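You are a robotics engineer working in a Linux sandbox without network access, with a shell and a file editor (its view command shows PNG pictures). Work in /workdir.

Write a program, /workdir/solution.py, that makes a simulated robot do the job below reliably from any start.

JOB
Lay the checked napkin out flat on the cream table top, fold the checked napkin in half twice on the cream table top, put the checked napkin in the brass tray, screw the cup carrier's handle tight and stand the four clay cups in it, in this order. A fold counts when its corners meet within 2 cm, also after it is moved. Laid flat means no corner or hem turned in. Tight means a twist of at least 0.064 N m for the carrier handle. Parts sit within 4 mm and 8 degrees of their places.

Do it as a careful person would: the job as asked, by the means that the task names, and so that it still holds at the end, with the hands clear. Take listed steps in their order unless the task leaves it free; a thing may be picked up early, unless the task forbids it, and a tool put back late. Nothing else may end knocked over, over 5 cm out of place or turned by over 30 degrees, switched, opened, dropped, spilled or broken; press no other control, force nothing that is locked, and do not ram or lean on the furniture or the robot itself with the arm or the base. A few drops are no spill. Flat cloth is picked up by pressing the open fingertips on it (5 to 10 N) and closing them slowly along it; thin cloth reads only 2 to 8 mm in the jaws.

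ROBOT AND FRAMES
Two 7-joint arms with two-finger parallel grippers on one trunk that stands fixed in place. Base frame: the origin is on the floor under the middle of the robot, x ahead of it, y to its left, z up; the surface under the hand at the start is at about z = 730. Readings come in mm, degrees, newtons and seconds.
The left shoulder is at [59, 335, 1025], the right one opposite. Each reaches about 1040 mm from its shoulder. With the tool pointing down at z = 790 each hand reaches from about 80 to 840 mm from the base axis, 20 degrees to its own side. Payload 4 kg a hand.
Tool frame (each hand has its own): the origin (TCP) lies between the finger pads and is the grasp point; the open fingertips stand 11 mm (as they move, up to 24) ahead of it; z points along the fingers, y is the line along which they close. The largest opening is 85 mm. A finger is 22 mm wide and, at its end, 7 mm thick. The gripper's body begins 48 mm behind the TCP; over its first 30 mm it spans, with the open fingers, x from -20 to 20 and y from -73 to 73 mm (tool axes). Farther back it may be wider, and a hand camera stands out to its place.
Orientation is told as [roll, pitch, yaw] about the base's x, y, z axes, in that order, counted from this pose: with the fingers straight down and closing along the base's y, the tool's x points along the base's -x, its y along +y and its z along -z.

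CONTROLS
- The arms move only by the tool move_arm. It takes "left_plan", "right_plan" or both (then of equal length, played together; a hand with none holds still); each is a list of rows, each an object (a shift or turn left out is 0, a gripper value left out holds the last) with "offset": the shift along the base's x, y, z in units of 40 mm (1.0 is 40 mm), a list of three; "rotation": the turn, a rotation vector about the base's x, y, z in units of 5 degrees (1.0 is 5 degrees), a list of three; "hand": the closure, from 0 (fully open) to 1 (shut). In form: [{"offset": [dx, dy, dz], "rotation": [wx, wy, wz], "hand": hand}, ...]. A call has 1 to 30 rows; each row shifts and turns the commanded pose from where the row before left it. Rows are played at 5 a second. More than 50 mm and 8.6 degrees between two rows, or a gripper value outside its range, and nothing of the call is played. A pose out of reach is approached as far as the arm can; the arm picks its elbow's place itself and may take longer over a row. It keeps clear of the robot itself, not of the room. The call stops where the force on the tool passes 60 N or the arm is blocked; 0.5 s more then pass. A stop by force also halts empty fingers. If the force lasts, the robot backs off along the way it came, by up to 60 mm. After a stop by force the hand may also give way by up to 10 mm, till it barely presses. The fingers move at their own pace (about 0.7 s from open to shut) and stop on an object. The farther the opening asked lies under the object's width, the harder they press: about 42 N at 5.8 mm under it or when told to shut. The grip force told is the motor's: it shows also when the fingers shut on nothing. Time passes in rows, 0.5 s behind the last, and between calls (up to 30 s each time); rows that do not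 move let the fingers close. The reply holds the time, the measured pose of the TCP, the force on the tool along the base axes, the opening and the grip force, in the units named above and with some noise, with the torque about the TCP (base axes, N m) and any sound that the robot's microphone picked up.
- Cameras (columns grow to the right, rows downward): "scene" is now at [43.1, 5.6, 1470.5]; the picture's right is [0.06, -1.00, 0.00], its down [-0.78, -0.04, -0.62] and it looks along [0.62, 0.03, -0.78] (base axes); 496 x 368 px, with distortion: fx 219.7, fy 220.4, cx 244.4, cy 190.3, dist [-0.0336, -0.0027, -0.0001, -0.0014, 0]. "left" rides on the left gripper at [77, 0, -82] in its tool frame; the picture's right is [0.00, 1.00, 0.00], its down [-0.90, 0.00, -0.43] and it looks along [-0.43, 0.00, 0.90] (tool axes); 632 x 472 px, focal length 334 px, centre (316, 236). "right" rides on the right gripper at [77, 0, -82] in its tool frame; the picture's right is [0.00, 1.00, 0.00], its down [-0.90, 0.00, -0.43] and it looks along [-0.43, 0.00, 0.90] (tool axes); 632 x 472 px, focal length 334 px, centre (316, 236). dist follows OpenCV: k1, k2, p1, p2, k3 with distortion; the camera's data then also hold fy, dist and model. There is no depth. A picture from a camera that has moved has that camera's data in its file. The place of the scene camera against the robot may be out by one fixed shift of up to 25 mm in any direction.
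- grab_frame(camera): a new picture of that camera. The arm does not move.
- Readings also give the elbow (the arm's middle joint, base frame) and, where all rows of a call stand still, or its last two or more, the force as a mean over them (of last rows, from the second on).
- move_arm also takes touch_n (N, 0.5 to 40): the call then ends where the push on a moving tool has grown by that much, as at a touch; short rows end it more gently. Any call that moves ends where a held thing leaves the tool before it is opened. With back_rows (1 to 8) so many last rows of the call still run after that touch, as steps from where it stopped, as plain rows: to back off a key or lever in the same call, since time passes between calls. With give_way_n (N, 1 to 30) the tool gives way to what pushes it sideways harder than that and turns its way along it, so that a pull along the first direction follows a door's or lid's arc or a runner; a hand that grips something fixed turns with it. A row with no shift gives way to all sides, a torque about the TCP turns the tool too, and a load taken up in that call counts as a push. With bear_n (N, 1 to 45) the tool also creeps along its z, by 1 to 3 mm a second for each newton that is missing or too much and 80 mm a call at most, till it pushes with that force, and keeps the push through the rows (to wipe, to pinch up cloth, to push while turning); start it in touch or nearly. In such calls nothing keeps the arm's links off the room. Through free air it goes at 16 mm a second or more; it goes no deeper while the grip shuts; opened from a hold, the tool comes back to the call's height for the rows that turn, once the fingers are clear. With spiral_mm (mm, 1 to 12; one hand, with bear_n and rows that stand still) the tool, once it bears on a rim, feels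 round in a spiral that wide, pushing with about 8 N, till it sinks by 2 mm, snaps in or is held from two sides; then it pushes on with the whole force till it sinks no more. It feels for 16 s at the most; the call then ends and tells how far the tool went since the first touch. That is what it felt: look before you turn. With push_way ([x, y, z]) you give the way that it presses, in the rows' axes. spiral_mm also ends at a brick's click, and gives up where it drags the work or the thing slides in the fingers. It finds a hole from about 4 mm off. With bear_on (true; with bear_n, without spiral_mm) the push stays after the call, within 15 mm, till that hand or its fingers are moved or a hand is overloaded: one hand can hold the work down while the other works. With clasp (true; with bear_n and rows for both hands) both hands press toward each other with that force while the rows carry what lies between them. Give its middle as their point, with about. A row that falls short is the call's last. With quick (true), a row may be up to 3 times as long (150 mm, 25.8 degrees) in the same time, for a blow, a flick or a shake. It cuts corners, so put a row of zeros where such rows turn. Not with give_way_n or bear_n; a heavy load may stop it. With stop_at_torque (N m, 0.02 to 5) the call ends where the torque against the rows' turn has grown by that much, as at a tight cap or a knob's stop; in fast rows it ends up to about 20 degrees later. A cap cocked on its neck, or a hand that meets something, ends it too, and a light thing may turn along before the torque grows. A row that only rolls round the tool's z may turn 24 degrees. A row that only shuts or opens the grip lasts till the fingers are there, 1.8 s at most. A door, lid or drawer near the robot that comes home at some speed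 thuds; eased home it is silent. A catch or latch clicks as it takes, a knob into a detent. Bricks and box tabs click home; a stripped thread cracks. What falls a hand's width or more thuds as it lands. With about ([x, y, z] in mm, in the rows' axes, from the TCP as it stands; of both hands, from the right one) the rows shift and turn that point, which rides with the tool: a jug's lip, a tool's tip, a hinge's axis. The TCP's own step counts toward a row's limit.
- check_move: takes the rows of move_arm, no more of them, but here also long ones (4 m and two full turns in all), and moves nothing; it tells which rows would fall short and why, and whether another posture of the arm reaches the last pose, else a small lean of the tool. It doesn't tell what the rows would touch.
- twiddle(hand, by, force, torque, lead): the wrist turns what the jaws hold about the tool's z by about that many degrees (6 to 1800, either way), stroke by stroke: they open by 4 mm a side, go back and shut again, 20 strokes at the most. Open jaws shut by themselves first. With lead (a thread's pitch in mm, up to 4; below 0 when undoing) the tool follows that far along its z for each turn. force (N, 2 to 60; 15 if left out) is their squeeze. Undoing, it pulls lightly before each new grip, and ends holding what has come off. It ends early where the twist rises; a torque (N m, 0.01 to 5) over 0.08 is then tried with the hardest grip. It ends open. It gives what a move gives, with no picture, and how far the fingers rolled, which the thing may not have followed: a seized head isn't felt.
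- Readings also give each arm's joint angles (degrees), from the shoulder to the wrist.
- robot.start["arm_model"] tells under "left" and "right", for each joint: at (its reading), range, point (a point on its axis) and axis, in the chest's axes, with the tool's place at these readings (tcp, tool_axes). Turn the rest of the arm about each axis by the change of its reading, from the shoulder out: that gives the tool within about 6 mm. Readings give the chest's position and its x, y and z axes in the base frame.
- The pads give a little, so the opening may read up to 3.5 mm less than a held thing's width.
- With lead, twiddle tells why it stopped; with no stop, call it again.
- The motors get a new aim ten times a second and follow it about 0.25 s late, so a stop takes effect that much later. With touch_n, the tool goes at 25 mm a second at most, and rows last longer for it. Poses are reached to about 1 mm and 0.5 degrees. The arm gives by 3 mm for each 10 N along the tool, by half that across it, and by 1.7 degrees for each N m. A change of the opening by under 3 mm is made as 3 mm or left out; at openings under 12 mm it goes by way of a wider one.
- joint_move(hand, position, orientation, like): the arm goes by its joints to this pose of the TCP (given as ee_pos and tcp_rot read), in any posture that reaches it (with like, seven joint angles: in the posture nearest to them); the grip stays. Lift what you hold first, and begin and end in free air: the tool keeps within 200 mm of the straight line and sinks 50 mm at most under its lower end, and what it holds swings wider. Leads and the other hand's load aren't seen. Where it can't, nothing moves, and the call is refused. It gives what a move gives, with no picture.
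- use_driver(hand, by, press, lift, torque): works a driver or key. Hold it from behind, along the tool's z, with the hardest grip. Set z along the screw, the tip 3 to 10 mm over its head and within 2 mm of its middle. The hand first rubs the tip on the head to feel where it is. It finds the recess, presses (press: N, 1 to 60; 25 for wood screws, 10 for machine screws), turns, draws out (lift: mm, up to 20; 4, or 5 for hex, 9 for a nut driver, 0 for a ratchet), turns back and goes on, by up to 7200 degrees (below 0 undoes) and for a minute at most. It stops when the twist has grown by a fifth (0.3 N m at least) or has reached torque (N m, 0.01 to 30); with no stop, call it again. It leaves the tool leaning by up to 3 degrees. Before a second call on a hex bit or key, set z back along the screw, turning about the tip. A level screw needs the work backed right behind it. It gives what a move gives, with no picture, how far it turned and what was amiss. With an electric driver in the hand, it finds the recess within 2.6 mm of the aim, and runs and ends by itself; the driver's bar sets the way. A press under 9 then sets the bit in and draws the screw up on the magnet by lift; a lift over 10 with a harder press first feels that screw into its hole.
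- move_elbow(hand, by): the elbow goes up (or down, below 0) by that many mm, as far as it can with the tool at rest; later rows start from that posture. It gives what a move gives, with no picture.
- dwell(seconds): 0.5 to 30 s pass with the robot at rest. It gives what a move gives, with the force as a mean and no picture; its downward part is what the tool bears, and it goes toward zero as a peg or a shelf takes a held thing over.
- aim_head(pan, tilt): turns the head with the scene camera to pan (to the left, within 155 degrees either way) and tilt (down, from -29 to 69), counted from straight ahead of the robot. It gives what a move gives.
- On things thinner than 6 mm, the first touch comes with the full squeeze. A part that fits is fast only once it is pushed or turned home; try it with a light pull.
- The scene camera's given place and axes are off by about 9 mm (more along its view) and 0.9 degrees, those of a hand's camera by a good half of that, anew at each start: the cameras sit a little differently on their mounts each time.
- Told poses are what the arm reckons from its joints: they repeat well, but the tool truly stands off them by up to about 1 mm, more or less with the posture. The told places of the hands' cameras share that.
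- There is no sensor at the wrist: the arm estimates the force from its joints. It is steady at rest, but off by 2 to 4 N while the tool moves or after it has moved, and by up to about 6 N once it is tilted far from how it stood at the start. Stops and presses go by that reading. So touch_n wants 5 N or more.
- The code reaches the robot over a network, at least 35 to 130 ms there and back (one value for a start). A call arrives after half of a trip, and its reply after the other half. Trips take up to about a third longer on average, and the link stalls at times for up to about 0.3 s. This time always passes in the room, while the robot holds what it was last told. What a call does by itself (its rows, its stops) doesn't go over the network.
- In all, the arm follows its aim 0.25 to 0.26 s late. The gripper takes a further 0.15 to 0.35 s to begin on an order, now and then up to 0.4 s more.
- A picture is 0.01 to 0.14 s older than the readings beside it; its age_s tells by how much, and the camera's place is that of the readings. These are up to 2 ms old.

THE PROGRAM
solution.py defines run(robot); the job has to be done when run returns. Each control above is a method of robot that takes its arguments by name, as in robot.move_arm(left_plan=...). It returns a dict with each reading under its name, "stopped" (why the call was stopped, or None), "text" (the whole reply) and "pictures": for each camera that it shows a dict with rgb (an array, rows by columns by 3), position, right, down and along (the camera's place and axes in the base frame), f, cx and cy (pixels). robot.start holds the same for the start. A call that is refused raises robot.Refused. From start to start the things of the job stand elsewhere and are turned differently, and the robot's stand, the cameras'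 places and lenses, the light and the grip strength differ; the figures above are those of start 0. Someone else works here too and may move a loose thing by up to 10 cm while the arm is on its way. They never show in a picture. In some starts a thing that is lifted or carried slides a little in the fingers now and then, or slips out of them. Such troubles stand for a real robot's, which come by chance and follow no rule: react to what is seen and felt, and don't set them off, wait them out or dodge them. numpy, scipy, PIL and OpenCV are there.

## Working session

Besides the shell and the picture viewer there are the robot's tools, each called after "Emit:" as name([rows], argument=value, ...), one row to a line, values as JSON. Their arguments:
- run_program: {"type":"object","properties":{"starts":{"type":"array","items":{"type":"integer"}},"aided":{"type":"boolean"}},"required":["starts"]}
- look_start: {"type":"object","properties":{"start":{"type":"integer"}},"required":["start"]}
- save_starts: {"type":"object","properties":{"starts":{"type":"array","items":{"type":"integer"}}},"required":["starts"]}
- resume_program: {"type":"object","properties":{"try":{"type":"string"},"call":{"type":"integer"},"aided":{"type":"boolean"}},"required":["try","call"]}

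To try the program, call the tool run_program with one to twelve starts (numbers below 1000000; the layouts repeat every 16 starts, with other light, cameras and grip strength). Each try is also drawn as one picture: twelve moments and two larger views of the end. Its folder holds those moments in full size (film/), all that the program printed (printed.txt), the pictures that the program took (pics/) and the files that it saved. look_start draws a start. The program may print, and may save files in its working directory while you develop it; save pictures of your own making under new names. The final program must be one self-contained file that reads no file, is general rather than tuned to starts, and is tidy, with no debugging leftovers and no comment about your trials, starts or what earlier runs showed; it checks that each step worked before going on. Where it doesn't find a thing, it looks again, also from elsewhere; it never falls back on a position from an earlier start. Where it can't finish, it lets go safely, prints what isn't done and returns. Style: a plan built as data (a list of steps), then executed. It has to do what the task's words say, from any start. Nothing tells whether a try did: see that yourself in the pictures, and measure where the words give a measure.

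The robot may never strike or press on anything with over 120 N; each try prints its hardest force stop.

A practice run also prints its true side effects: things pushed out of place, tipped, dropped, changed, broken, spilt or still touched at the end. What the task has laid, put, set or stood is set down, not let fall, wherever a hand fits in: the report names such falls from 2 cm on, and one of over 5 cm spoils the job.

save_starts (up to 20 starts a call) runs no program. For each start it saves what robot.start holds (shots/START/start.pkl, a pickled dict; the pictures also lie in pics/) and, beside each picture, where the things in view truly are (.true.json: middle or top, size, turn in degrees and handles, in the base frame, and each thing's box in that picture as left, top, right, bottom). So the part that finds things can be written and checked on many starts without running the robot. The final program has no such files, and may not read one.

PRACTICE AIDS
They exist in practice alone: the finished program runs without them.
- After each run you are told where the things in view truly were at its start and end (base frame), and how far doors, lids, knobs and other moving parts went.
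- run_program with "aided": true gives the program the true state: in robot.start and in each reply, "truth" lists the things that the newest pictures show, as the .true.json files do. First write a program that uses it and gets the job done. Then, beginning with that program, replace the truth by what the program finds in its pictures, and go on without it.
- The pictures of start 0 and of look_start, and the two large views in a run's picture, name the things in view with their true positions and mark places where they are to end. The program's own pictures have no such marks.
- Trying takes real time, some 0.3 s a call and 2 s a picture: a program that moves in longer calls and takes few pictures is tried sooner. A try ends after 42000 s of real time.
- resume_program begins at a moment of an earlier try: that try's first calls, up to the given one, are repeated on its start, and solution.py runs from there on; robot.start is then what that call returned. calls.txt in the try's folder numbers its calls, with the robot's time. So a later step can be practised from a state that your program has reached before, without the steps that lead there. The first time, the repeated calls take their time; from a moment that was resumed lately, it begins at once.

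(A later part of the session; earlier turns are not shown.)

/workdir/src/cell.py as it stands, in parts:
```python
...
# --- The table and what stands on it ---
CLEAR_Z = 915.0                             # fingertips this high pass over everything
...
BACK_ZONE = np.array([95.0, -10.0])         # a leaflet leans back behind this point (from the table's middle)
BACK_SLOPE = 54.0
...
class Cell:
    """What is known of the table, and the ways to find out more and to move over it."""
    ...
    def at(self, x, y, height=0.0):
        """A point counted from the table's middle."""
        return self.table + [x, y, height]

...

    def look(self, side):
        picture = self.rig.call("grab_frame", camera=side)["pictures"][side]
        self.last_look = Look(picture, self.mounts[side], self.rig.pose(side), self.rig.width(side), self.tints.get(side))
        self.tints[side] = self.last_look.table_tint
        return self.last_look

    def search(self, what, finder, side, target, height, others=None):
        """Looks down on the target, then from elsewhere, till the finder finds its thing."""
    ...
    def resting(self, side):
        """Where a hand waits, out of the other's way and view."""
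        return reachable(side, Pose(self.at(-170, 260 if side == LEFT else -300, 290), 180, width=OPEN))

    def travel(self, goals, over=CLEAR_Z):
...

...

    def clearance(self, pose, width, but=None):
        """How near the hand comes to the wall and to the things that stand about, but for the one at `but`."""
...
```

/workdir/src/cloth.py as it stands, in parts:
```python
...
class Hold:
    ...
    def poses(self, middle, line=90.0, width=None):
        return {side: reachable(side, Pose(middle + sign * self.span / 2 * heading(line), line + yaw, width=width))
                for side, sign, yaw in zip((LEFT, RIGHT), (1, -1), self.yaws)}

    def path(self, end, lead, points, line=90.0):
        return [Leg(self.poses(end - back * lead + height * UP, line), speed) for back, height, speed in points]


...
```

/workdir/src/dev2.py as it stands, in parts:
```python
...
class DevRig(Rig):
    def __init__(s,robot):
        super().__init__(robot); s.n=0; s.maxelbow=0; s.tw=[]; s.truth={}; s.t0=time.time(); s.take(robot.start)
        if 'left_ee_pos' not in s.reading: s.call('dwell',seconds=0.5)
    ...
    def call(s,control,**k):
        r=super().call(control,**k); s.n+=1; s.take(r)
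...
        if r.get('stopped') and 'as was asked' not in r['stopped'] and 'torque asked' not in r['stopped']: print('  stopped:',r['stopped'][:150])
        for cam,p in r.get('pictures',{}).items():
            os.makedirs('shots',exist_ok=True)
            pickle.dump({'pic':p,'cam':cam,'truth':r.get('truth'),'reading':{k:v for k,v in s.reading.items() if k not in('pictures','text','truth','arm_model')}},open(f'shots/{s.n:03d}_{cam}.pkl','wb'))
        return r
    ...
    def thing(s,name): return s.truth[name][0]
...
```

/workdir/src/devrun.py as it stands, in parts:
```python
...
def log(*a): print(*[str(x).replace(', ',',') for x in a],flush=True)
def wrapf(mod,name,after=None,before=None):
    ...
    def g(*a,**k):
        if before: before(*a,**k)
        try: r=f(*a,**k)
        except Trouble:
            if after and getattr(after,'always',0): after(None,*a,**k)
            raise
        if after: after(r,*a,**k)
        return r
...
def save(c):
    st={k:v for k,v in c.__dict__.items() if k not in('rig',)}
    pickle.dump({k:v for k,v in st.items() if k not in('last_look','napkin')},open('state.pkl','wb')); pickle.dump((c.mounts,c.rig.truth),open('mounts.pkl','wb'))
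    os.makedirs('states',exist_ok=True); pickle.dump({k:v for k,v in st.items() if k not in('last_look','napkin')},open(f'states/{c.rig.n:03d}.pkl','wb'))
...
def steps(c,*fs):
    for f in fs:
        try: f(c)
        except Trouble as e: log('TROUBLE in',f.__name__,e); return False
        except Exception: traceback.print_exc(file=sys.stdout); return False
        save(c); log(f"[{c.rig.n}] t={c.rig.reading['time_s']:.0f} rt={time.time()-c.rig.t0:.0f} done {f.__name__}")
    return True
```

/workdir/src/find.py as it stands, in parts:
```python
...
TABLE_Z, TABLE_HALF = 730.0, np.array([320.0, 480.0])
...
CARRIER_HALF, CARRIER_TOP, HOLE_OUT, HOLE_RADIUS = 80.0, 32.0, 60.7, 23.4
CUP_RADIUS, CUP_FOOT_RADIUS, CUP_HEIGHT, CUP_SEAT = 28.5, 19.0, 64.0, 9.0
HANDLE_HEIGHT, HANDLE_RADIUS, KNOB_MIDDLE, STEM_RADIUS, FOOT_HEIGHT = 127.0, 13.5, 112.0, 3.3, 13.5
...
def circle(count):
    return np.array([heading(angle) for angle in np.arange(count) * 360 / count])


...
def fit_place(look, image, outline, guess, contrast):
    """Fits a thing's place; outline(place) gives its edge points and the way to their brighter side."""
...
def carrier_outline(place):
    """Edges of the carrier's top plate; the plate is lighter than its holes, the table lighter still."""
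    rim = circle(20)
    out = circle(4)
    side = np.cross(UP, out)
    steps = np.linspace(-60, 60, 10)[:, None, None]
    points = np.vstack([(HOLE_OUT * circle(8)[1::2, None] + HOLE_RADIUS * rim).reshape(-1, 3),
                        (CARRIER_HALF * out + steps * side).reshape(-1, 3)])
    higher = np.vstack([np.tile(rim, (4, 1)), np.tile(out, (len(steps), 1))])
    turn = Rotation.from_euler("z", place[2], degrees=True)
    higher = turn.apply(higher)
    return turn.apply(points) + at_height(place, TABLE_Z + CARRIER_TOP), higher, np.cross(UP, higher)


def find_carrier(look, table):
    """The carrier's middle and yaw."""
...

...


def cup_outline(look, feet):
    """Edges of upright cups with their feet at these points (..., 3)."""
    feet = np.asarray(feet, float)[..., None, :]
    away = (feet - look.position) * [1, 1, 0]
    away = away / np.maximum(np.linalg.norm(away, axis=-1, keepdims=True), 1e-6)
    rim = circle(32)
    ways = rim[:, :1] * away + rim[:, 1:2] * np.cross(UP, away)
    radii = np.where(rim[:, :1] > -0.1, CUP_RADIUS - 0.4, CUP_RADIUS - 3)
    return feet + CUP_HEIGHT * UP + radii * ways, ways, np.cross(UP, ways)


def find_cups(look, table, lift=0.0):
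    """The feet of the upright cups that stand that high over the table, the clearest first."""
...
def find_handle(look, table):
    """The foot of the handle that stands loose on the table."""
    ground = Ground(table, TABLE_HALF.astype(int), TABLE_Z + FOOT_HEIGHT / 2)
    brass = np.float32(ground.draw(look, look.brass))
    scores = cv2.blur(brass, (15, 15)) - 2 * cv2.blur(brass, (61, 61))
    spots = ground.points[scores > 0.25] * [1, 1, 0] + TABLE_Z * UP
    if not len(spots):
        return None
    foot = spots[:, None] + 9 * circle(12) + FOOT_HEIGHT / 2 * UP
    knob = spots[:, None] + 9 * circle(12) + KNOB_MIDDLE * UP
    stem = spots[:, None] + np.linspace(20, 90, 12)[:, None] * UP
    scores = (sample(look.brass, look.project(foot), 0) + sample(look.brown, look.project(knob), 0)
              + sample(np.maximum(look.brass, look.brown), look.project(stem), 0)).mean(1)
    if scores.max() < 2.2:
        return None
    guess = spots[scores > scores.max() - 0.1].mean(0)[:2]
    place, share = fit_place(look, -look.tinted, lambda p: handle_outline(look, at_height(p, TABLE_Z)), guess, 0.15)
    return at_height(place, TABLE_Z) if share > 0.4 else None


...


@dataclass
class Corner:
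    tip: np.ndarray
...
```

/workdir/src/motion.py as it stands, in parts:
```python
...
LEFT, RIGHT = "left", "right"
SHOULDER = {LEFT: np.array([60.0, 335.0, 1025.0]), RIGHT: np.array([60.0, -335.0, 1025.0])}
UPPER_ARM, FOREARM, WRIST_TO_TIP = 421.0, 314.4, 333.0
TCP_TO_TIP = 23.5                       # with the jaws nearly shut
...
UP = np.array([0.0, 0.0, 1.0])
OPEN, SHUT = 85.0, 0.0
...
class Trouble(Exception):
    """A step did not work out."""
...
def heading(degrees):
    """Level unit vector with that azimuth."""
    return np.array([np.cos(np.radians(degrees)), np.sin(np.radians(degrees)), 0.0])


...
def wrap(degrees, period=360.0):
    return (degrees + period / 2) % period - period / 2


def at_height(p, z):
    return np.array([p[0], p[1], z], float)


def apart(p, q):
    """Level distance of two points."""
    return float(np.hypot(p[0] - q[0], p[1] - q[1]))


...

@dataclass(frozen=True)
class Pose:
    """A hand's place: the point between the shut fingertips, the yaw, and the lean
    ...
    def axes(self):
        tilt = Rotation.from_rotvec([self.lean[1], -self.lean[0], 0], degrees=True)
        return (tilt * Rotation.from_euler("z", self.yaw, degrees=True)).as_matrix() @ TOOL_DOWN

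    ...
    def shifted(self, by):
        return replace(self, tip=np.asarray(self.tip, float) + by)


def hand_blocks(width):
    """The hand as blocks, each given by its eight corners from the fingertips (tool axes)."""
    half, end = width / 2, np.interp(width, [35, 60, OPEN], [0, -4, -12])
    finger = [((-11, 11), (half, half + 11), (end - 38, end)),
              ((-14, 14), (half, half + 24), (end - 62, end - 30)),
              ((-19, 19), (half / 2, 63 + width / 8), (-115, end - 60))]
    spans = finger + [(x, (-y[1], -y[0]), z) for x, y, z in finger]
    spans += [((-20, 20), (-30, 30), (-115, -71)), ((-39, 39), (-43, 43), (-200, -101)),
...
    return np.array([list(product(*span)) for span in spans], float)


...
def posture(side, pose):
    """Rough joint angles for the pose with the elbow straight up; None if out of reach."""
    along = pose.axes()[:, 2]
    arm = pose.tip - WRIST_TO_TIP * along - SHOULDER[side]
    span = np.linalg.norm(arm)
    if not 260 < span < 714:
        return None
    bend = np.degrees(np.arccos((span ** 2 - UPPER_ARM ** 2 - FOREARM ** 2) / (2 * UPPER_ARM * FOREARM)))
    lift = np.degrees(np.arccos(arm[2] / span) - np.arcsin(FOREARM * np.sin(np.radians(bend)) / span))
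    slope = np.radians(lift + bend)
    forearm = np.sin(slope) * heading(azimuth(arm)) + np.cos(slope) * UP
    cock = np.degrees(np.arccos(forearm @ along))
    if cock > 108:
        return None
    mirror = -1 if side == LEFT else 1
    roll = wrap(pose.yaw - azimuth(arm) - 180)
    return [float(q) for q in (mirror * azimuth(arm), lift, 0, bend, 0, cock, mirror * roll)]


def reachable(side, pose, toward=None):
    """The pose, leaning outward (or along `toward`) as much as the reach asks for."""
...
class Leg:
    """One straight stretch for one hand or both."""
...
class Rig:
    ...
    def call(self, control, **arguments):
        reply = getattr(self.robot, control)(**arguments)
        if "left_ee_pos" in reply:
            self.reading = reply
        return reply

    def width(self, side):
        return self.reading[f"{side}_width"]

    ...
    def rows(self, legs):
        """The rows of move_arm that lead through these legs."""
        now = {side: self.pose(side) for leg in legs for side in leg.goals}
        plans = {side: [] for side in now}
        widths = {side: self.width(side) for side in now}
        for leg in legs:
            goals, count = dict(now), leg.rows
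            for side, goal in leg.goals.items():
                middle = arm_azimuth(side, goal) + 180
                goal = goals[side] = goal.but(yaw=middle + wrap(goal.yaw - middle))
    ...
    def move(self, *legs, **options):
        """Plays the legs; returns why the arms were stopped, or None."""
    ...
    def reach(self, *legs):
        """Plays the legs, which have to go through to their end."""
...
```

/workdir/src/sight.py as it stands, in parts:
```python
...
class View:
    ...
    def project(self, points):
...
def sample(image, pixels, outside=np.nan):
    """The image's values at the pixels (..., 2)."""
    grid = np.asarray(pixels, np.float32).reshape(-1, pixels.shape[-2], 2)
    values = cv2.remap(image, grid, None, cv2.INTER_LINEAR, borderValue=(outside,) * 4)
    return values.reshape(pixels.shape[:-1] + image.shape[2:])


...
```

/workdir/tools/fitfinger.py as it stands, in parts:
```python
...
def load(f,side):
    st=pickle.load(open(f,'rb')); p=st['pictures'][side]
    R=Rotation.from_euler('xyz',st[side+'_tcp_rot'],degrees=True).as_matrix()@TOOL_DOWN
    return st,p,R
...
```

View /workdir/viz/a.png

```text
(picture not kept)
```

```bash
cd /workdir
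python3 - <<'E'
import re
p='src/motion.py'; s=open(p).read()
s=s.replace("""((-58, -33), (-17, 17), (-145, -101)), ((62, 100), (-14, 14), (-135, -97))]""","""((-58, -33), (-17, 17), (-145, -101)), ((62, 100), (-14, 14), (-135, -97)),
              ((-44, 44), (-44, 44), (-380, -200))]""")
open(p,'w').write(s)

p='src/cell.py'; s=open(p).read()
s=s.replace('''CLEAR_Z = 915.0                             # fingertips this high pass over everything
''','''CLEAR_Z = 915.0                             # fingertips this high pass over everything
WALL_ROOM = 150.0                           # this far from the wall at the table's left edge, a hand turns freely
''')
s=s.replace('''        """Takes the hands to their goals, crossing the table no lower than `over`."""
        def raised(pose, side):
            return pose if pose.tip[2] >= over else reachable(side, pose.but(tip=at_height(pose.tip, over)))

        legs = [Leg({side: raised(self.rig.pose(side), side) for side in goals}, rows=0),
                Leg({side: raised(goal, side) for side, goal in goals.items()}), Leg(goals, rows=0)]
        self.rig.reach(*legs)
''','''        """Takes the hands to their goals, crossing the table no lower than `over` and away from the wall."""
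        def raised(poses, limit=np.inf):
            tips = {side: np.clip(pose.tip, [-np.inf, -np.inf, over], [np.inf, limit, np.inf]) for side, pose in poses.items()}
            return Leg({side: pose if (tips[side] == pose.tip).all() else reachable(side, pose.but(tip=tips[side]))
                        for side, pose in poses.items()}, rows=0)

        now = {side: self.rig.pose(side) for side in goals}
        turning = LEFT in goals and abs(wrap(goals[LEFT].yaw - now[LEFT].yaw)) > 15
        limit = self.wall() - WALL_ROOM if turning else np.inf
        self.rig.reach(raised(now), raised(now, limit), raised(goals, limit), raised(goals), Leg(goals))
''')
s=s.replace('''    def look(self, side):''','''    def wall(self):
        return self.table[1] + TABLE_HALF[1]

    def look(self, side):''')
open(p,'w').write(s)

p='src/find.py'; s=open(p).read()
s=s.replace('''def cup_outline(look, feet):''','''def follow_carrier(look, carrier):
    """The carrier's middle and yaw, if it still stands about there."""
    place, share = fit_place(look, look.green, carrier_outline, [*carrier[0][:2], carrier[1]], 0.12)
    return (at_height(place, TABLE_Z), place[2]) if share > 0.25 and apart(place, carrier[0]) < 8 else None


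def cup_outline(look, feet):''')
s=s.replace('''@dataclass
class Corner:''','''def shows_foot(look, foot):
    """Whether the handle's brass foot is at that point."""
    return sample(look.brass, look.project(foot + 9 * circle(24) + FOOT_HEIGHT * UP), 0).mean() > 0.4


@dataclass
class Corner:''')
open(p,'w').write(s)
E
cat > src/carrier.py <<'E'
from scipy.optimize import linear_sum_assignment

from cell import *

# --- The carrier, its handle and the cups ---
STUD_TOP, THREAD_START, THREAD_PITCH = 46.0, 37.0, 1.0
STROKE_YAW, STROKE, MOST_STROKES, TIGHT = 225.0, 130.0, 20, 0.12
IMPOSSIBLE = -100.0


@dataclass(frozen=True)
class Grip:
    """How the left hand takes a kind of thing: the grip's height over the thing's foot, how far
    the fingertips go beyond that, the opening, the width when held, and the leans that will do."""
    height: float
    depth: float
    opening: float
    width: float
    leans: tuple

    def pose(self, foot, yaw, lean):
        pose = Pose(foot + self.height * UP, yaw, lean * heading(yaw), self.opening)
        return pose.shifted(self.depth * pose.axes()[:, 2])

    def holds(self, rig):
        return abs(rig.width(LEFT) - self.width) < 4.5


BY_STUD = Grip(CARRIER_TOP + 5, 0.0, 30.0, 6.0, (0, 6, -6))
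BY_KNOB = Grip(KNOB_MIDDLE, 12.0, 50.0, 2 * HANDLE_RADIUS, (0, -6, -12, 12))
BY_RIM = Grip(CUP_HEIGHT - 2, TCP_TO_TIP, 72.0, 2 * CUP_RADIUS - 2, (0, 6, 12, 18, 24, -6, -12))


def elbow_room(cell, joints):
    """How far the left upper arm stays from the wall; it swings out as the wrist rolls clockwise."""
    swivel, lift = np.radians(joints[:2])
    return cell.wall() - 78 - SHOULDER[LEFT][1] + UPPER_ARM * np.sin(lift) * np.sin(swivel) - 0.6 * joints[6]


def best_yaw(cell, grip, foot, lean, but):
    """The worth of the best pose to hold a thing at that foot with that lean, and the pose."""
    best = (IMPOSSIBLE, None)
    for yaw in range(0, 360, 15):
        pose = grip.pose(foot, yaw, lean)
        joints = posture(LEFT, pose)
        if joints and abs(joints[6]) < 155:
            room = min(cell.clearance(pose, grip.opening, but), elbow_room(cell, joints))
            worth = min(room, 14) - abs(joints[6]) / 40 - abs(lean) / 8
            if room > 2 and worth > best[0]:
                best = (worth, pose)
    return best


def plan_transfer(cell, grip, sources, targets):
    """Shares the targets out among the sources; returns the easiest pair with its two poses."""
    but = sources[0] if len(sources) == 1 else None
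    picks = [[best_yaw(cell, grip, foot, lean, foot) for lean in grip.leans] for foot in sources]
    places = [[best_yaw(cell, grip, foot, lean, but) for lean in grip.leans] for foot in targets]
    worths = np.array([[[a[0] + b[0] for a, b in zip(pick, place)] for place in places] for pick in picks])
    i, j = max(zip(*linear_sum_assignment(worths.max(2), maximize=True)), key=lambda pair: worths[pair].max())
    pick, place = (poses[worths[i, j].argmax()][1] for poses in (picks[i], places[j]))
    if pick is None or place is None:
        raise Trouble(f"there is no room for the hand at {np.round(sources[i][:2]).tolist()}")
    return sources[i], targets[j], pick, place.but(width=None)


def above(pose, mm):
    return {LEFT: reachable(LEFT, pose.shifted(mm * UP))}


def take(cell, grip, foot, pose, finder):
    """Grips the thing at that foot, after a last look by the finder. Returns the pose that holds it."""
    rig = cell.rig
    cell.travel(above(pose, 70))
    found = [place for place in finder(cell.look(LEFT)) if place is not None and apart(place, foot) < 9]
    if not found:
        raise Trouble("it does not stand where it was seen")
    pose = pose.shifted(at_height(found[0] - foot, 0))
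    rig.reach(Leg(above(pose, 45)), Leg({LEFT: pose}, speed=100), Leg({LEFT: pose.but(width=SHUT)}))
    if not grip.holds(rig):
        let_off(cell, grip)
        raise Trouble("it is not in the jaws")
    return pose.but(width=None)


def let_off(cell, grip, rise=70):
    pose = cell.rig.pose(LEFT).but(width=grip.opening - 2)
    cell.rig.move(Leg({LEFT: pose}), Leg({LEFT: pose}, rows=2), Leg(above(pose, rise), speed=160))


def lower(cell, pose):
    """Lowers the held thing till it bears on something; returns how far above the pose that was."""
    if not cell.rig.move(Leg({LEFT: pose.shifted(-12 * UP)}, speed=25), touch_n=5):
        return -np.inf
    return cell.rig.pose(LEFT).tip[2] - pose.tip[2]


def put_back(cell, grip, pick):
    """Stands the thing, if it is still held, where it was taken."""
    if grip.holds(cell.rig):
        cell.travel(above(pick, 25), over=pick.tip[2] + 170)
        lower(cell, pick)
        let_off(cell, grip)


def see_carrier(cell):
    """Finds the carrier; True if its handle stands on it."""
    cell.carrier = cell.search("the carrier", lambda look: find_carrier(look, cell.table), LEFT,
                               cell.carrier[0] + [30, -70, CARRIER_TOP], 340, {RIGHT: cell.resting(RIGHT)})
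    foot = cell.carrier[0] + THREAD_START * UP
    mounted = shows_foot(cell.last_look, foot)
    cell.handle = foot if mounted else cell.handle
    return mounted


def draw_carrier(cell):
    """Slides the carrier away from the wall where the hand would not fit in between."""
    mounted = see_carrier(cell)
    middle, yaw = cell.carrier
    shift = min(cell.wall() - WALL_ROOM + 4 - middle[1], 0) * heading(90)
    if shift[1] > -8:
        return
    grip, foot = (BY_KNOB, cell.handle) if mounted else (BY_STUD, middle)
    _, _, pick, _ = plan_transfer(cell, grip, [foot], [foot + shift])
    pick = take(cell, grip, foot, pick, lambda look: (follow_carrier(look, cell.carrier) or ())[:1])
    cell.rig.reach(Leg({LEFT: pick.shifted(shift)}, speed=60), Leg({LEFT: pick.shifted(shift)}))
    let_off(cell, grip)
    cell.carrier = (middle + shift, yaw)
    see_carrier(cell)
    if apart(cell.carrier[0], middle + shift) > 10:
        raise Trouble("the carrier has not come along")


def set_handle(cell):
    """Stands the handle on the carrier's stud."""
    if see_carrier(cell):
        return
    cell.handle = cell.search("the handle", lambda look: find_handle(look, cell.table), LEFT,
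                              at_height(cell.handle - [110, 0, 0], TABLE_Z), 400)
    foot, _, pick, place = plan_transfer(cell, BY_KNOB, [cell.handle], [cell.carrier[0] + THREAD_START * UP])
    pick = take(cell, BY_KNOB, foot, pick, lambda look: [find_handle(look, cell.table)])
    try:
        cell.travel(above(place, 18), over=pick.tip[2] + CUP_HEIGHT + 20)
        carrier = follow_carrier(cell.look(LEFT), cell.carrier)
        if not carrier or not BY_KNOB.holds(cell.rig):
            raise Trouble("the handle is not over the stud")
        place, cell.carrier = place.shifted(carrier[0] - cell.carrier[0]), carrier
        cell.rig.reach(Leg(above(place, 15), rows=2))
        if lower(cell, place) > 5:
            cell.rig.call("move_arm", left_plan=[{}] * 5, bear_n=8, spiral_mm=6, push_way=[0, 0, -1])
        cell.look(LEFT)
        if abs(cell.rig.pose(LEFT).tip[2] - place.tip[2]) > 4:
            raise Trouble("the handle does not go onto the stud")
    except Trouble:
        put_back(cell, BY_KNOB, pick)
        raise
    cell.handle = at_height(cell.carrier[0] + cell.rig.pose(LEFT).tip - place.tip, TABLE_Z + THREAD_START)
    let_off(cell, BY_KNOB, 0)


def tighten(cell):
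    """Turns the handle in short strokes, which keep the elbow off the wall, till it has held twice."""
    rig = cell.rig
    start, stops = BY_KNOB.pose(cell.handle, STROKE_YAW, 0).but(width=41), 0
    for _ in range(MOST_STROKES):
        rig.reach(Leg({LEFT: start}))
        stopped = rig.call("twiddle", hand=LEFT, by=STROKE, lead=THREAD_PITCH, torque=TIGHT)["stopped"]
        if stopped and "twist" not in stopped:
            raise Trouble(f"turning was stopped: {stopped}")
        stops = stops + 1 if stopped else 0
        if stops == 2:
            return let_off(cell, BY_KNOB)
    raise Trouble("the handle does not come tight")


def holes(cell):
    middle, yaw = cell.carrier
    return [middle + HOLE_OUT * heading(yaw + angle) + CUP_SEAT * UP for angle in (45, 135, 225, 315)]


def see_cups(cell):
    """Finds all four cups; returns those still on the table and the empty holes."""
    def note(look):
        cell.carrier = follow_carrier(look, cell.carrier) or find_carrier(look, cell.table) or cell.carrier
        cell.handle = cell.carrier[0] + THREAD_START * UP
        cups = [cup for cup in find_cups(look, cell.table, CUP_SEAT) if min(apart(cup, hole) for hole in holes(cell)) < 6]
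        cups += [cup for cup in find_cups(look, cell.table) if apart(cup, cell.carrier[0]) > CARRIER_HALF + 20]
        cell.cups = (cups + [old for old in cell.cups if all(apart(old, cup) > 45 for cup in cups)])[:4]
        return True if len(cell.cups) == 4 else None

    cell.cups = []
    cell.search("one of the cups", note, LEFT, cell.at(-100, 290), 470)
    return ([cup for cup in cell.cups if cup[2] < TABLE_Z + 1],
            [hole for hole in holes(cell) if all(apart(cup, hole) > 20 for cup in cell.cups)])


def stand_cup(cell, cups, empty):
    """Stands one of these cups in one of the empty holes."""
    foot, hole, pick, place = plan_transfer(cell, BY_RIM, cups, empty)
    pick = take(cell, BY_RIM, foot, pick, lambda look: find_cups(look, cell.table))
    try:
        cell.travel(above(place, 36), over=pick.tip[2] + THREAD_START + HANDLE_HEIGHT + 12)
        carrier = follow_carrier(cell.look(LEFT), cell.carrier)
        if not BY_RIM.holds(cell.rig):
            raise Trouble("the cup has slipped out of the hand")
        if not carrier:
            raise Trouble("the carrier does not stand where it was seen")
        cell.carrier = carrier
        place = place.shifted(min(holes(cell), key=lambda other: apart(other, hole)) - hole)
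        cell.rig.reach(Leg(above(place, 33)))
        if not -8 < lower(cell, place) < 14:
            raise Trouble("the cup does not go into its hole")
    except Trouble:
        put_back(cell, BY_RIM, pick)
        raise
    let_off(cell, BY_RIM)


def stand_cups(cell):
    for _ in range(5):
        cups, empty = see_cups(cell)
        if not cups:
            return
        stand_cup(cell, cups, empty)
    raise Trouble("a cup does not stay in the carrier")
E
cat > src/devcar.py <<'E'
from devrun import *
import carrier
from carrier import *
def tr(c,name): return [(r0(np.array(t['centre'])-c.table),round(t['yaw']),t['tilt']) for t in c.rig.truth.get(name,[])]
def hand(c): p=c.rig.pose(LEFT); return f"L{r0(p.tip-c.table)} y{p.yaw:.0f} l{np.dot(p.lean,heading(p.yaw)):.0f} w{c.rig.width(LEFT)} er{c.wall()-c.rig.reading['left_elbow'][1]:.0f}"
def take_after(r,c,grip,foot,*a):
    t=[t for n in('cup carrier','carrier handle','clay tea cup') for t in c.rig.truth.get(n,[])]; t=min(t,key=lambda t:apart(t['centre'],foot))
    log(f'  [{c.rig.n}] take',t['name'][-6:],hand(c),r and f"err{np.round((r.tip-grip.depth*r.axes()[:,2]-t['centre'])[:2],1).tolist()}")
take_after.always=1
wrapf(carrier,'take',take_after)
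def lower_after(r,c,pose):
    k=c.rig.thing('cup carrier'); log(f'  [{c.rig.n}] lower {r:.1f}',hand(c),f"carr err{np.round((c.carrier[0]-k['centre'])[:2],1).tolist()} {wrap(c.carrier[1]-k['yaw'],90):.1f}")
wrapf(carrier,'lower',lower_after)
def car_after(r,c): save(c); log(f'  [{c.rig.n}] carrier',r,tr(c,'cup carrier'),'h',tr(c,'carrier handle'))
wrapf(carrier,'see_carrier',car_after)
def cups_after(r,c): save(c); log(f'  [{c.rig.n}] cups',r and len(r[0]),r and len(r[1]),*([] if r and len(r[0]) not in(0,) else [tr(c,'clay tea cup'),tr(c,'cup carrier')]))
cups_after.always=1
wrapf(carrier,'see_cups',cups_after)
def retry(c,*fs):
    for f in fs:
        for k in range(3):
            if steps(c,f): break
        else: return
E
cat > solution.py <<'E'
import sys; sys.path.insert(0,'/workdir/src')
from devcar import *
def run(robot):
    c=start(robot); steps(c,calibrate,survey); c.tray=(c.at(-80,-320),0.)
    retry(c,carrier.draw_carrier,carrier.set_handle,carrier.tighten,carrier.stand_cups)
    log('min elbow room',round(c.wall()-c.rig.maxelbow),'twiddles',c.rig.tw)
E
python3 - <<'E'
p='/workdir/src/dev2.py'; s=open(p).read()
s=s.replace("s.n=0;","s.n=0; s.maxelbow=0; s.tw=[];")
s=s.replace("        if r.get('stopped') and 'as was asked' not in r['stopped']:","""        if s.n>4: s.maxelbow=max(s.maxelbow,s.reading['left_elbow'][1])
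        if control=='twiddle': s.tw.append(round(r['fingers rolled']))
        if r.get('stopped') and 'as was asked' not in r['stopped'] and 'torque asked' not in r['stopped']:""")
open(p,'w').write(s)
E
cat > tools/plancheck.py <<'E'
# offline: can every layout's handle and cups be planned?
import sys,json,time; sys.path.insert(0,'/workdir/src')
from carrier import *
def r0(a): return np.round(np.array(a,float)).astype(int).tolist()
for s in range(16):
    T={}
    for t in json.load(open(f'/workdir/shots/{s}/pics/000_scene.true.json'))['things']: T.setdefault(t['name'],[]).append(t)
    if not all(k in T for k in('cup carrier','carrier handle','clay tea cup','cream table top')): print(s,'missing',list(T)); continue
    c=Cell(None); c.table=at_height(T['cream table top'][0]['top'],730); c.tray=(c.at(-80,-320),0.); k=T['cup carrier'][0]
    c.carrier=(at_height(k['centre'],730),k['yaw']); c.handle=at_height(T['carrier handle'][0]['centre'],730); c.cups=[at_height(t['centre'],730) for t in T['clay tea cup']]
    def d(g,p,but): return f"y{p.yaw:.0f}/{c.clearance(p,g.opening,but):.0f}/e{elbow_room(c,posture(LEFT,p)):.0f}"
    def show(g,r): return f"l{np.dot(r[2].lean,heading(r[2].yaw)):.0f} {d(g,r[2],r[0])}>{d(g,r[3],r[0])}"
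    o=f"{s} T{r0(c.table[:2])}"; t0=time.time()
    try:
        sh=min(c.wall()-WALL_ROOM+4-c.carrier[0][1],0)*heading(90)
        if sh[1]<=-8: o+=f" stud{sh[1]:.0f} "+show(BY_STUD,plan_transfer(c,BY_STUD,[c.carrier[0]],[c.carrier[0]+sh])); c.carrier=(c.carrier[0]+sh,c.carrier[1])
        o+=' H '+show(BY_KNOB,plan_transfer(c,BY_KNOB,[c.handle],[c.carrier[0]+37*UP])); c.handle=c.carrier[0]+37*UP
        e=holes(c)
        while any(u[2]<731 for u in c.cups):
            r=plan_transfer(c,BY_RIM,[u for u in c.cups if u[2]<731],e); o+=' | '+show(BY_RIM,r)
            c.cups=[u for u in c.cups if u is not r[0]]+[r[1]]; e=[h for h in e if h is not r[1]]
    except Trouble as x: o+=f' TROUBLE {x}'
    print(o,f'{time.time()-t0:.0f}s')
E
python3 tools/plancheck.py
```

```text
0 T[720, 10] stud-35 l0 y180/44/e48>y180/19/e71 H l0 y180/57/e104>y180/77/e72 | l18 y165/25/e148>y180/14/e96 | l-12 y165/86/e172>y180/12/e42 | l-6 y180/23/e40>y195/7/e117 | l18 y180/48/e57>y195/9/e36 4s
1 T[670, 10] stud-40 l0 y180/39/e44>y180/14/e71 H l0 y165/68/e171>y180/77/e72 | l18 y165/14/e40>y150/15/e108 | l-12 y180/58/e115>y180/11/e41 | l18 y180/53/e120>y45/15/e77 | l18 y90/17/e16>y195/9/e34 4s
2 T[670, 110] H l0 y165/75/e217>y180/115/e176 | l18 y135/16/e74>y195/14/e151 | l18 y210/37/e146>y300/16/e150 | l18 y120/13/e73>y120/16/e228 | l18 y105/26/e80>y30/16/e148 4s
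3 T[670, 10] H l0 y165/74/e142>y180/116/e100 | l18 y180/37/e93>y150/15/e143 | l18 y105/18/e26>y225/15/e59 | l18 y135/20/e42>y60/14/e134 | l-12 y180/68/e75>y180/10/e84 4s
4 T[620, 10] H l0 y180/61/e114>y165/116/e109 | l18 y180/22/e85>y135/16/e181 | l18 y120/23/e35>y225/16/e91 | l-12 y180/26/e41>y180/11/e178 | l18 y165/68/e169>y300/14/e112 4s
5 T[670, 10] H l0 y180/61/e128>y165/116/e97 | l18 y165/63/e191>y180/14/e88 | l-12 y180/48/e55>y180/12/e149 | l18 y165/17/e71>y135/16/e159 | l18 y120/14/e29>y315/16/e114 4s
6 T[620, 60] H l0 y180/50/e119>y165/116/e156 | l18 y195/19/e54>y150/15/e212 | l18 y165/23/e183>y225/15/e129 | l-12 y180/63/e108>y180/11/e156 | l18 y195/31/e54>y45/15/e187 4s
7 T[570, 60] H l0 y180/56/e165>y180/116/e122 | l18 y135/15/e62>y195/16/e98 | l24 y90/16/e43>y105/20/e204 | l12 y165/38/e173>y255/7/e75 TROUBLE there is no room for the hand at [513.0, 384.0] 3s
8 T[620, 110] H l0 y180/39/e171>y195/71/e131 | l18 y180/21/e224>y195/14/e80 | l18 y195/35/e118>y120/16/e158 | l-12 y180/23/e133>y165/8/e33 | l-12 y210/11/e103>y165/10/e86 4s
9 T[620, 10] stud-25 l0 y180/54/e53>y180/29/e71 H l0 y165/51/e141>y180/77/e73 | l18 y180/33/e98>y180/15/e44 | l18 y150/89/e228>y135/16/e117 | l18 y135/15/e39>y45/16/e78 | l-12 y165/56/e145>y180/8/e36 4s
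10 T[720, 110] H l0 y180/44/e153>y195/71/e126 | l18 y210/16/e89>y150/15/e143 | l-12 y195/46/e137>y180/11/e73 | l18 y180/57/e213>y45/15/e98 | l18 y90/15/e52>y195/9/e72 3s
11 T[670, 10] H l0 y165/59/e130>y180/103/e86 | l18 y150/50/e221>y180/14/e117 | l-12 y180/43/e56>y180/11/e121 | l18 y135/25/e45>y210/13/e49 | l-12 y165/54/e120>y180/7/e56 4s
12 T[670, 10] H l0 y180/51/e118>y180/77/e72 | l18 y180/31/e45>y180/14/e98 | l-12 y180/23/e91>y180/11/e38 | l18 y135/16/e39>y45/16/e77 | l12 y150/90/e213>y180/8/e43 4s
13 T[670, 10] H l0 y180/56/e124>y180/96/e82 | l18 y165/14/e126>y120/15/e143 | l18 y135/23/e44>y180/14/e93 | l12 y180/46/e67>y210/9/e42 | l-12 y165/115/e168>y210/9/e116 4s
14 T[720, 110] H l0 y180/60/e205>y180/115/e145 | l-12 y180/51/e207>y165/12/e133 | l18 y60/18/e38>y195/15/e117 | l18 y90/18/e55>y120/16/e191 | l12 y255/39/e128>y255/10/e109 3s
15 T[670, 60] H l0 y180/63/e133>y195/82/e111 | l18 y165/30/e185>y135/16/e141 | l-12 y180/17/e107>y180/12/e118 | l12 y135/16/e47>y180/10/e69 | l24 y105/15/e57>y345/9/e106 4s
```

```bash
cd /workdir; cat > /tmp/l7.py <<'E'
import sys,json; sys.path.insert(0,'/workdir/src')
from carrier import *
T={}
for t in json.load(open(f'/workdir/shots/7/pics/000_scene.true.json'))['things']: T.setdefault(t['name'],[]).append(t)
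c=Cell(None); c.table=at_height(T['cream table top'][0]['top'],730); c.tray=(c.at(-80,-320),0.); k=T['cup carrier'][0]
c.carrier=(at_height(k['centre'],730),k['yaw']); c.cups=[at_height(t['centre'],730) for t in T['clay tea cup']]; c.handle=c.carrier[0]+37*UP
print(c.carrier,c.cups)
for h in holes(c)+c.cups:
    print(np.round(h),[(l,round(r[0]),r[1] and r[1].yaw) for l in(0,6,12,18,24,-6,-12,-18) for r in [best_yaw(c,BY_RIM,h,l,h if h[2]<731 else None)]])
h=min(holes(c),key=lambda h:h[0]-h[1])
for l in (0,12,-12):
  print(l,[(y,round(c.clearance(BY_RIM.pose(h,y,l),72)),posture(LEFT,BY_RIM.pose(h,y,l)) and np.round(posture(LEFT,BY_RIM.pose(h,y,l)))[[0,1,3,5,6]].tolist()) for y in range(0,360,30)])
E
python3 /tmp/l7.py
```

```text
(array([359., 347., 730.]), -115.0) [array([578., 462., 730.]), array([513., 384., 730.]), array([532., 265., 730.]), array([452., 502., 730.])]
[380. 290. 739.] [(0, -100, None), (6, 2, 150), (12, 8, 150), (18, 11, 150), (24, 11, 150), (-6, 4, 255), (-12, 3, 255), (-18, 8, 240)]
[416. 368. 739.] [(0, -100, None), (6, 3, 165), (12, 7, 240), (18, 12, 195), (24, 11, 180), (-6, 0, 60), (-12, 0, 330), (-18, 6, 330)]
[338. 404. 739.] [(0, -100, None), (6, 2, 255), (12, 4, 255), (18, -100, None), (24, -100, None), (-6, 2, 150), (-12, -100, None), (-18, -100, None)]
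[302. 326. 739.] [(0, -100, None), (6, -100, None), (12, -100, None), (18, -100, None), (24, -100, None), (-6, -100, None), (-12, -100, None), (-18, -100, None)]
[578. 462. 730.] [(0, 12, 135), (6, 12, 135), (12, 11, 135), (18, 10, 135), (24, 10, 150), (-6, 7, 210), (-12, 9, 210), (-18, 11, 225)]
[513. 384. 730.] [(0, 14, 180), (6, 13, 180), (12, 12, 180), (18, 12, 180), (24, 11, 180), (-6, 13, 180), (-12, 12, 180), (-18, 12, 180)]
[532. 265. 730.] [(0, 14, 165), (6, 13, 165), (12, 12, 165), (18, 12, 165), (24, 11, 165), (-6, 13, 165), (-12, 12, 165), (-18, 12, 165)]
[452. 502. 730.] [(0, -100, None), (6, -100, None), (12, -100, None), (18, 2, 90), (24, 9, 90), (-6, -100, None), (-12, -100, None), (-18, -100, None)]
0 [(0, 0, [-14.0, 25.0, 135.0, 20.0, -166.0]), (30, 0, [-14.0, 25.0, 135.0, 20.0, 164.0]), (60, 0, [-14.0, 25.0, 135.0, 20.0, 134.0]), (90, 0, [-14.0, 25.0, 135.0, 20.0, 104.0]), (120, 0, [-14.0, 25.0, 135.0, 20.0, 74.0]), (150, 0, [-14.0, 25.0, 135.0, 20.0, 44.0]), (180, 0, [-14.0, 25.0, 135.0, 20.0, 14.0]), (210, 0, [-14.0, 25.0, 135.0, 20.0, -16.0]), (240, 0, [-14.0, 25.0, 135.0, 20.0, -46.0]), (270, 0, [-14.0, 25.0, 135.0, 20.0, -76.0]), (300, 0, [-14.0, 25.0, 135.0, 20.0, -106.0]), (330, 0, [-14.0, 25.0, 135.0, 20.0, -136.0])]
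12 [(0, 0, None), (30, 0, None), (60, 0, None), (90, 0, [-1.0, 26.0, 137.0, 21.0, 91.0]), (120, 0, [-2.0, 28.0, 131.0, 29.0, 62.0]), (150, 0, [-6.0, 30.0, 126.0, 34.0, 36.0]), (180, 0, [-11.0, 31.0, 124.0, 37.0, 11.0]), (210, 0, [-17.0, 31.0, 124.0, 37.0, -13.0]), (240, 6, [-22.0, 30.0, 127.0, 34.0, -38.0]), (270, 4, [-26.0, 28.0, 131.0, 28.0, -64.0]), (300, 7, [-27.0, 26.0, 137.0, 20.0, -93.0]), (330, 10, None)]
-12 [(0, 0, [-11.0, 31.0, 124.0, 37.0, -169.0]), (30, 0, [-17.0, 31.0, 124.0, 37.0, 167.0]), (60, 6, [-22.0, 30.0, 127.0, 34.0, 142.0]), (90, 0, [-26.0, 28.0, 131.0, 28.0, 116.0]), (120, 0, [-27.0, 26.0, 137.0, 20.0, 87.0]), (150, 12, None), (180, 0, None), (210, 0, None), (240, 0, None), (270, 0, [-1.0, 26.0, 137.0, 21.0, -89.0]), (300, 0, [-2.0, 28.0, 131.0, 29.0, -118.0]), (330, 0, [-6.0, 30.0, 126.0, 34.0, -144.0])]
```

```bash
cd /workdir; python3 - <<'E'
import pickle
d=pickle.load(open('shots/7/start.pkl','rb'))
for j in d['arm_model']['left']['joints'] if 'joints' in d['arm_model']['left'] else d['arm_model']['left'].items(): print(j)
E
sed -i 's/if not 260 < span < 714/if not 240 < span < 714/' src/motion.py; sed -i 's/(0, 6, 12, 18, 24, -6, -12))/(6, 12, 18, 24, -6, -12, -18))/; s/for yaw in range(0, 360, 15):/for yaw in range(0, 360, 10):/' src/carrier.py; python3 /tmp/l7.py | head -6 | cut -c1-200; python3 tools/plancheck.py | sed -n '1,2p;8p;10p'
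```

```text
('at', [14.32, 20.93, 39.11, 78.6, -13.14, 85.01, -156.01])
('range', [[-175.0, 175.0], [-126.0, 126.0], [-175.0, 175.0], [2.0, 145.0], [-175.0, 175.0], [-117.0, 117.0], [-175.0, 175.0]])
('point', [[60.0, 330.0, -128.4], [61.3, 335.2, 0.0], [135.7, 322.8, 196.5], [210.9, 298.5, 391.6], [403.0, 377.4, 372.0], [499.4, 420.2, 362.8], [499.6, 419.9, 195.3]])
('axis', [[0.0, 0.0, -1.0], [0.2474, 0.9689, 0.0], [0.3461, -0.0884, 0.934], [-0.379, 0.8976, 0.2253], [0.9097, 0.406, -0.087], [-0.4076, 0.9132, -0.0011], [0.0005, -0.001, -1.0]])
('slides', [False, False, False, False, False, False, False])
('tcp', [499.6, 419.7, 53.3])
('tool_axes', [[-1.0, -0.0011, -0.0005], [-0.0011, 1.0, -0.001], [0.0005, -0.001, -1.0]])
(array([359., 347., 730.]), -115.0) [array([578., 462., 730.]), array([513., 384., 730.]), array([532., 265., 730.]), array([452., 502., 730.])]
[380. 290. 739.] [(0, -100, None), (6, 2, 150), (12, 8, 150), (18, 11, 150), (24, 11, 150), (-6, 1, 250), (-12, 8, 250), (-18, 8, 240)]
[416. 368. 739.] [(0, -100, None), (6, 2, 160), (12, 8, 160), (18, 12, 190), (24, 11, 190), (-6, 0, 60), (-12, 0, 330), (-18, 6, 330)]
[338. 404. 739.] [(0, -100, None), (6, 2, 250), (12, 7, 250), (18, 0, 320), (24, -100, None), (-6, 2, 150), (-12, 9, 150), (-18, -100, None)]
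[302. 326. 739.] [(0, -100, None), (6, 0, 60), (12, 2, 70), (18, 8, 70), (24, 7, 70), (-6, 1, 240), (-12, 2, 250), (-18, 8, 250)]
[578. 462. 730.] [(0, 12, 130), (6, 12, 130), (12, 11, 140), (18, 11, 140), (24, 10, 150), (-6, 7, 210), (-12, 12, 220), (-18, 11, 220)]
0 T[720, 10] stud-35 l0 y190/42/e54>y180/19/e71 H l0 y180/57/e104>y180/77/e72 | l18 y180/37/e57>y180/14/e96 | l-12 y190/22/e53>y180/12/e42 | l-12 y160/67/e165>y190/10/e117 | l12 y170/23/e143>y190/9/e42 6s
1 T[670, 10] stud-40 l0 y190/37/e50>y180/14/e71 H l0 y160/69/e168>y180/77/e72 | l18 y170/37/e125>y190/14/e37 | l-18 y170/51/e99>y190/13/e57 | l18 y160/16/e42>y140/16/e111 | l18 y100/14/e21>y50/16/e84 6s
7 T[570, 60] H l0 y170/53/e159>y180/116/e122 | l18 y190/32/e91>y190/15/e100 | l-12 y220/14/e95>y150/12/e23 | l18 y170/71/e176>y70/12/e153 | l24 y90/16/e43>y110/18/e203 6s
9 T[620, 10] stud-25 l0 y190/52/e59>y180/29/e71 H l0 y170/50/e144>y180/77/e73 | l18 y180/33/e98>y180/15/e99 | l-18 y170/59/e150>y180/15/e107 | l12 y130/16/e24>y180/10/e44 | l-12 y150/75/e191>y180/8/e36 6s
```

```bash
cd /workdir; sed -i 's/if not 240 < span < 714/if not 249 < span < 714/' src/motion.py; python3 /tmp/l7.py | sed -n 4,5p | cut -c1-200
```

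```text
[338. 404. 739.] [(0, -100, None), (6, 2, 250), (12, 7, 250), (18, 0, 320), (24, -100, None), (-6, 2, 150), (-12, 9, 150), (-18, -100, None)]
[302. 326. 739.] [(0, -100, None), (6, -100, None), (12, -100, None), (18, 1, 80), (24, 0, 80), (-6, -100, None), (-12, -100, None), (-18, 0, 260)]
```

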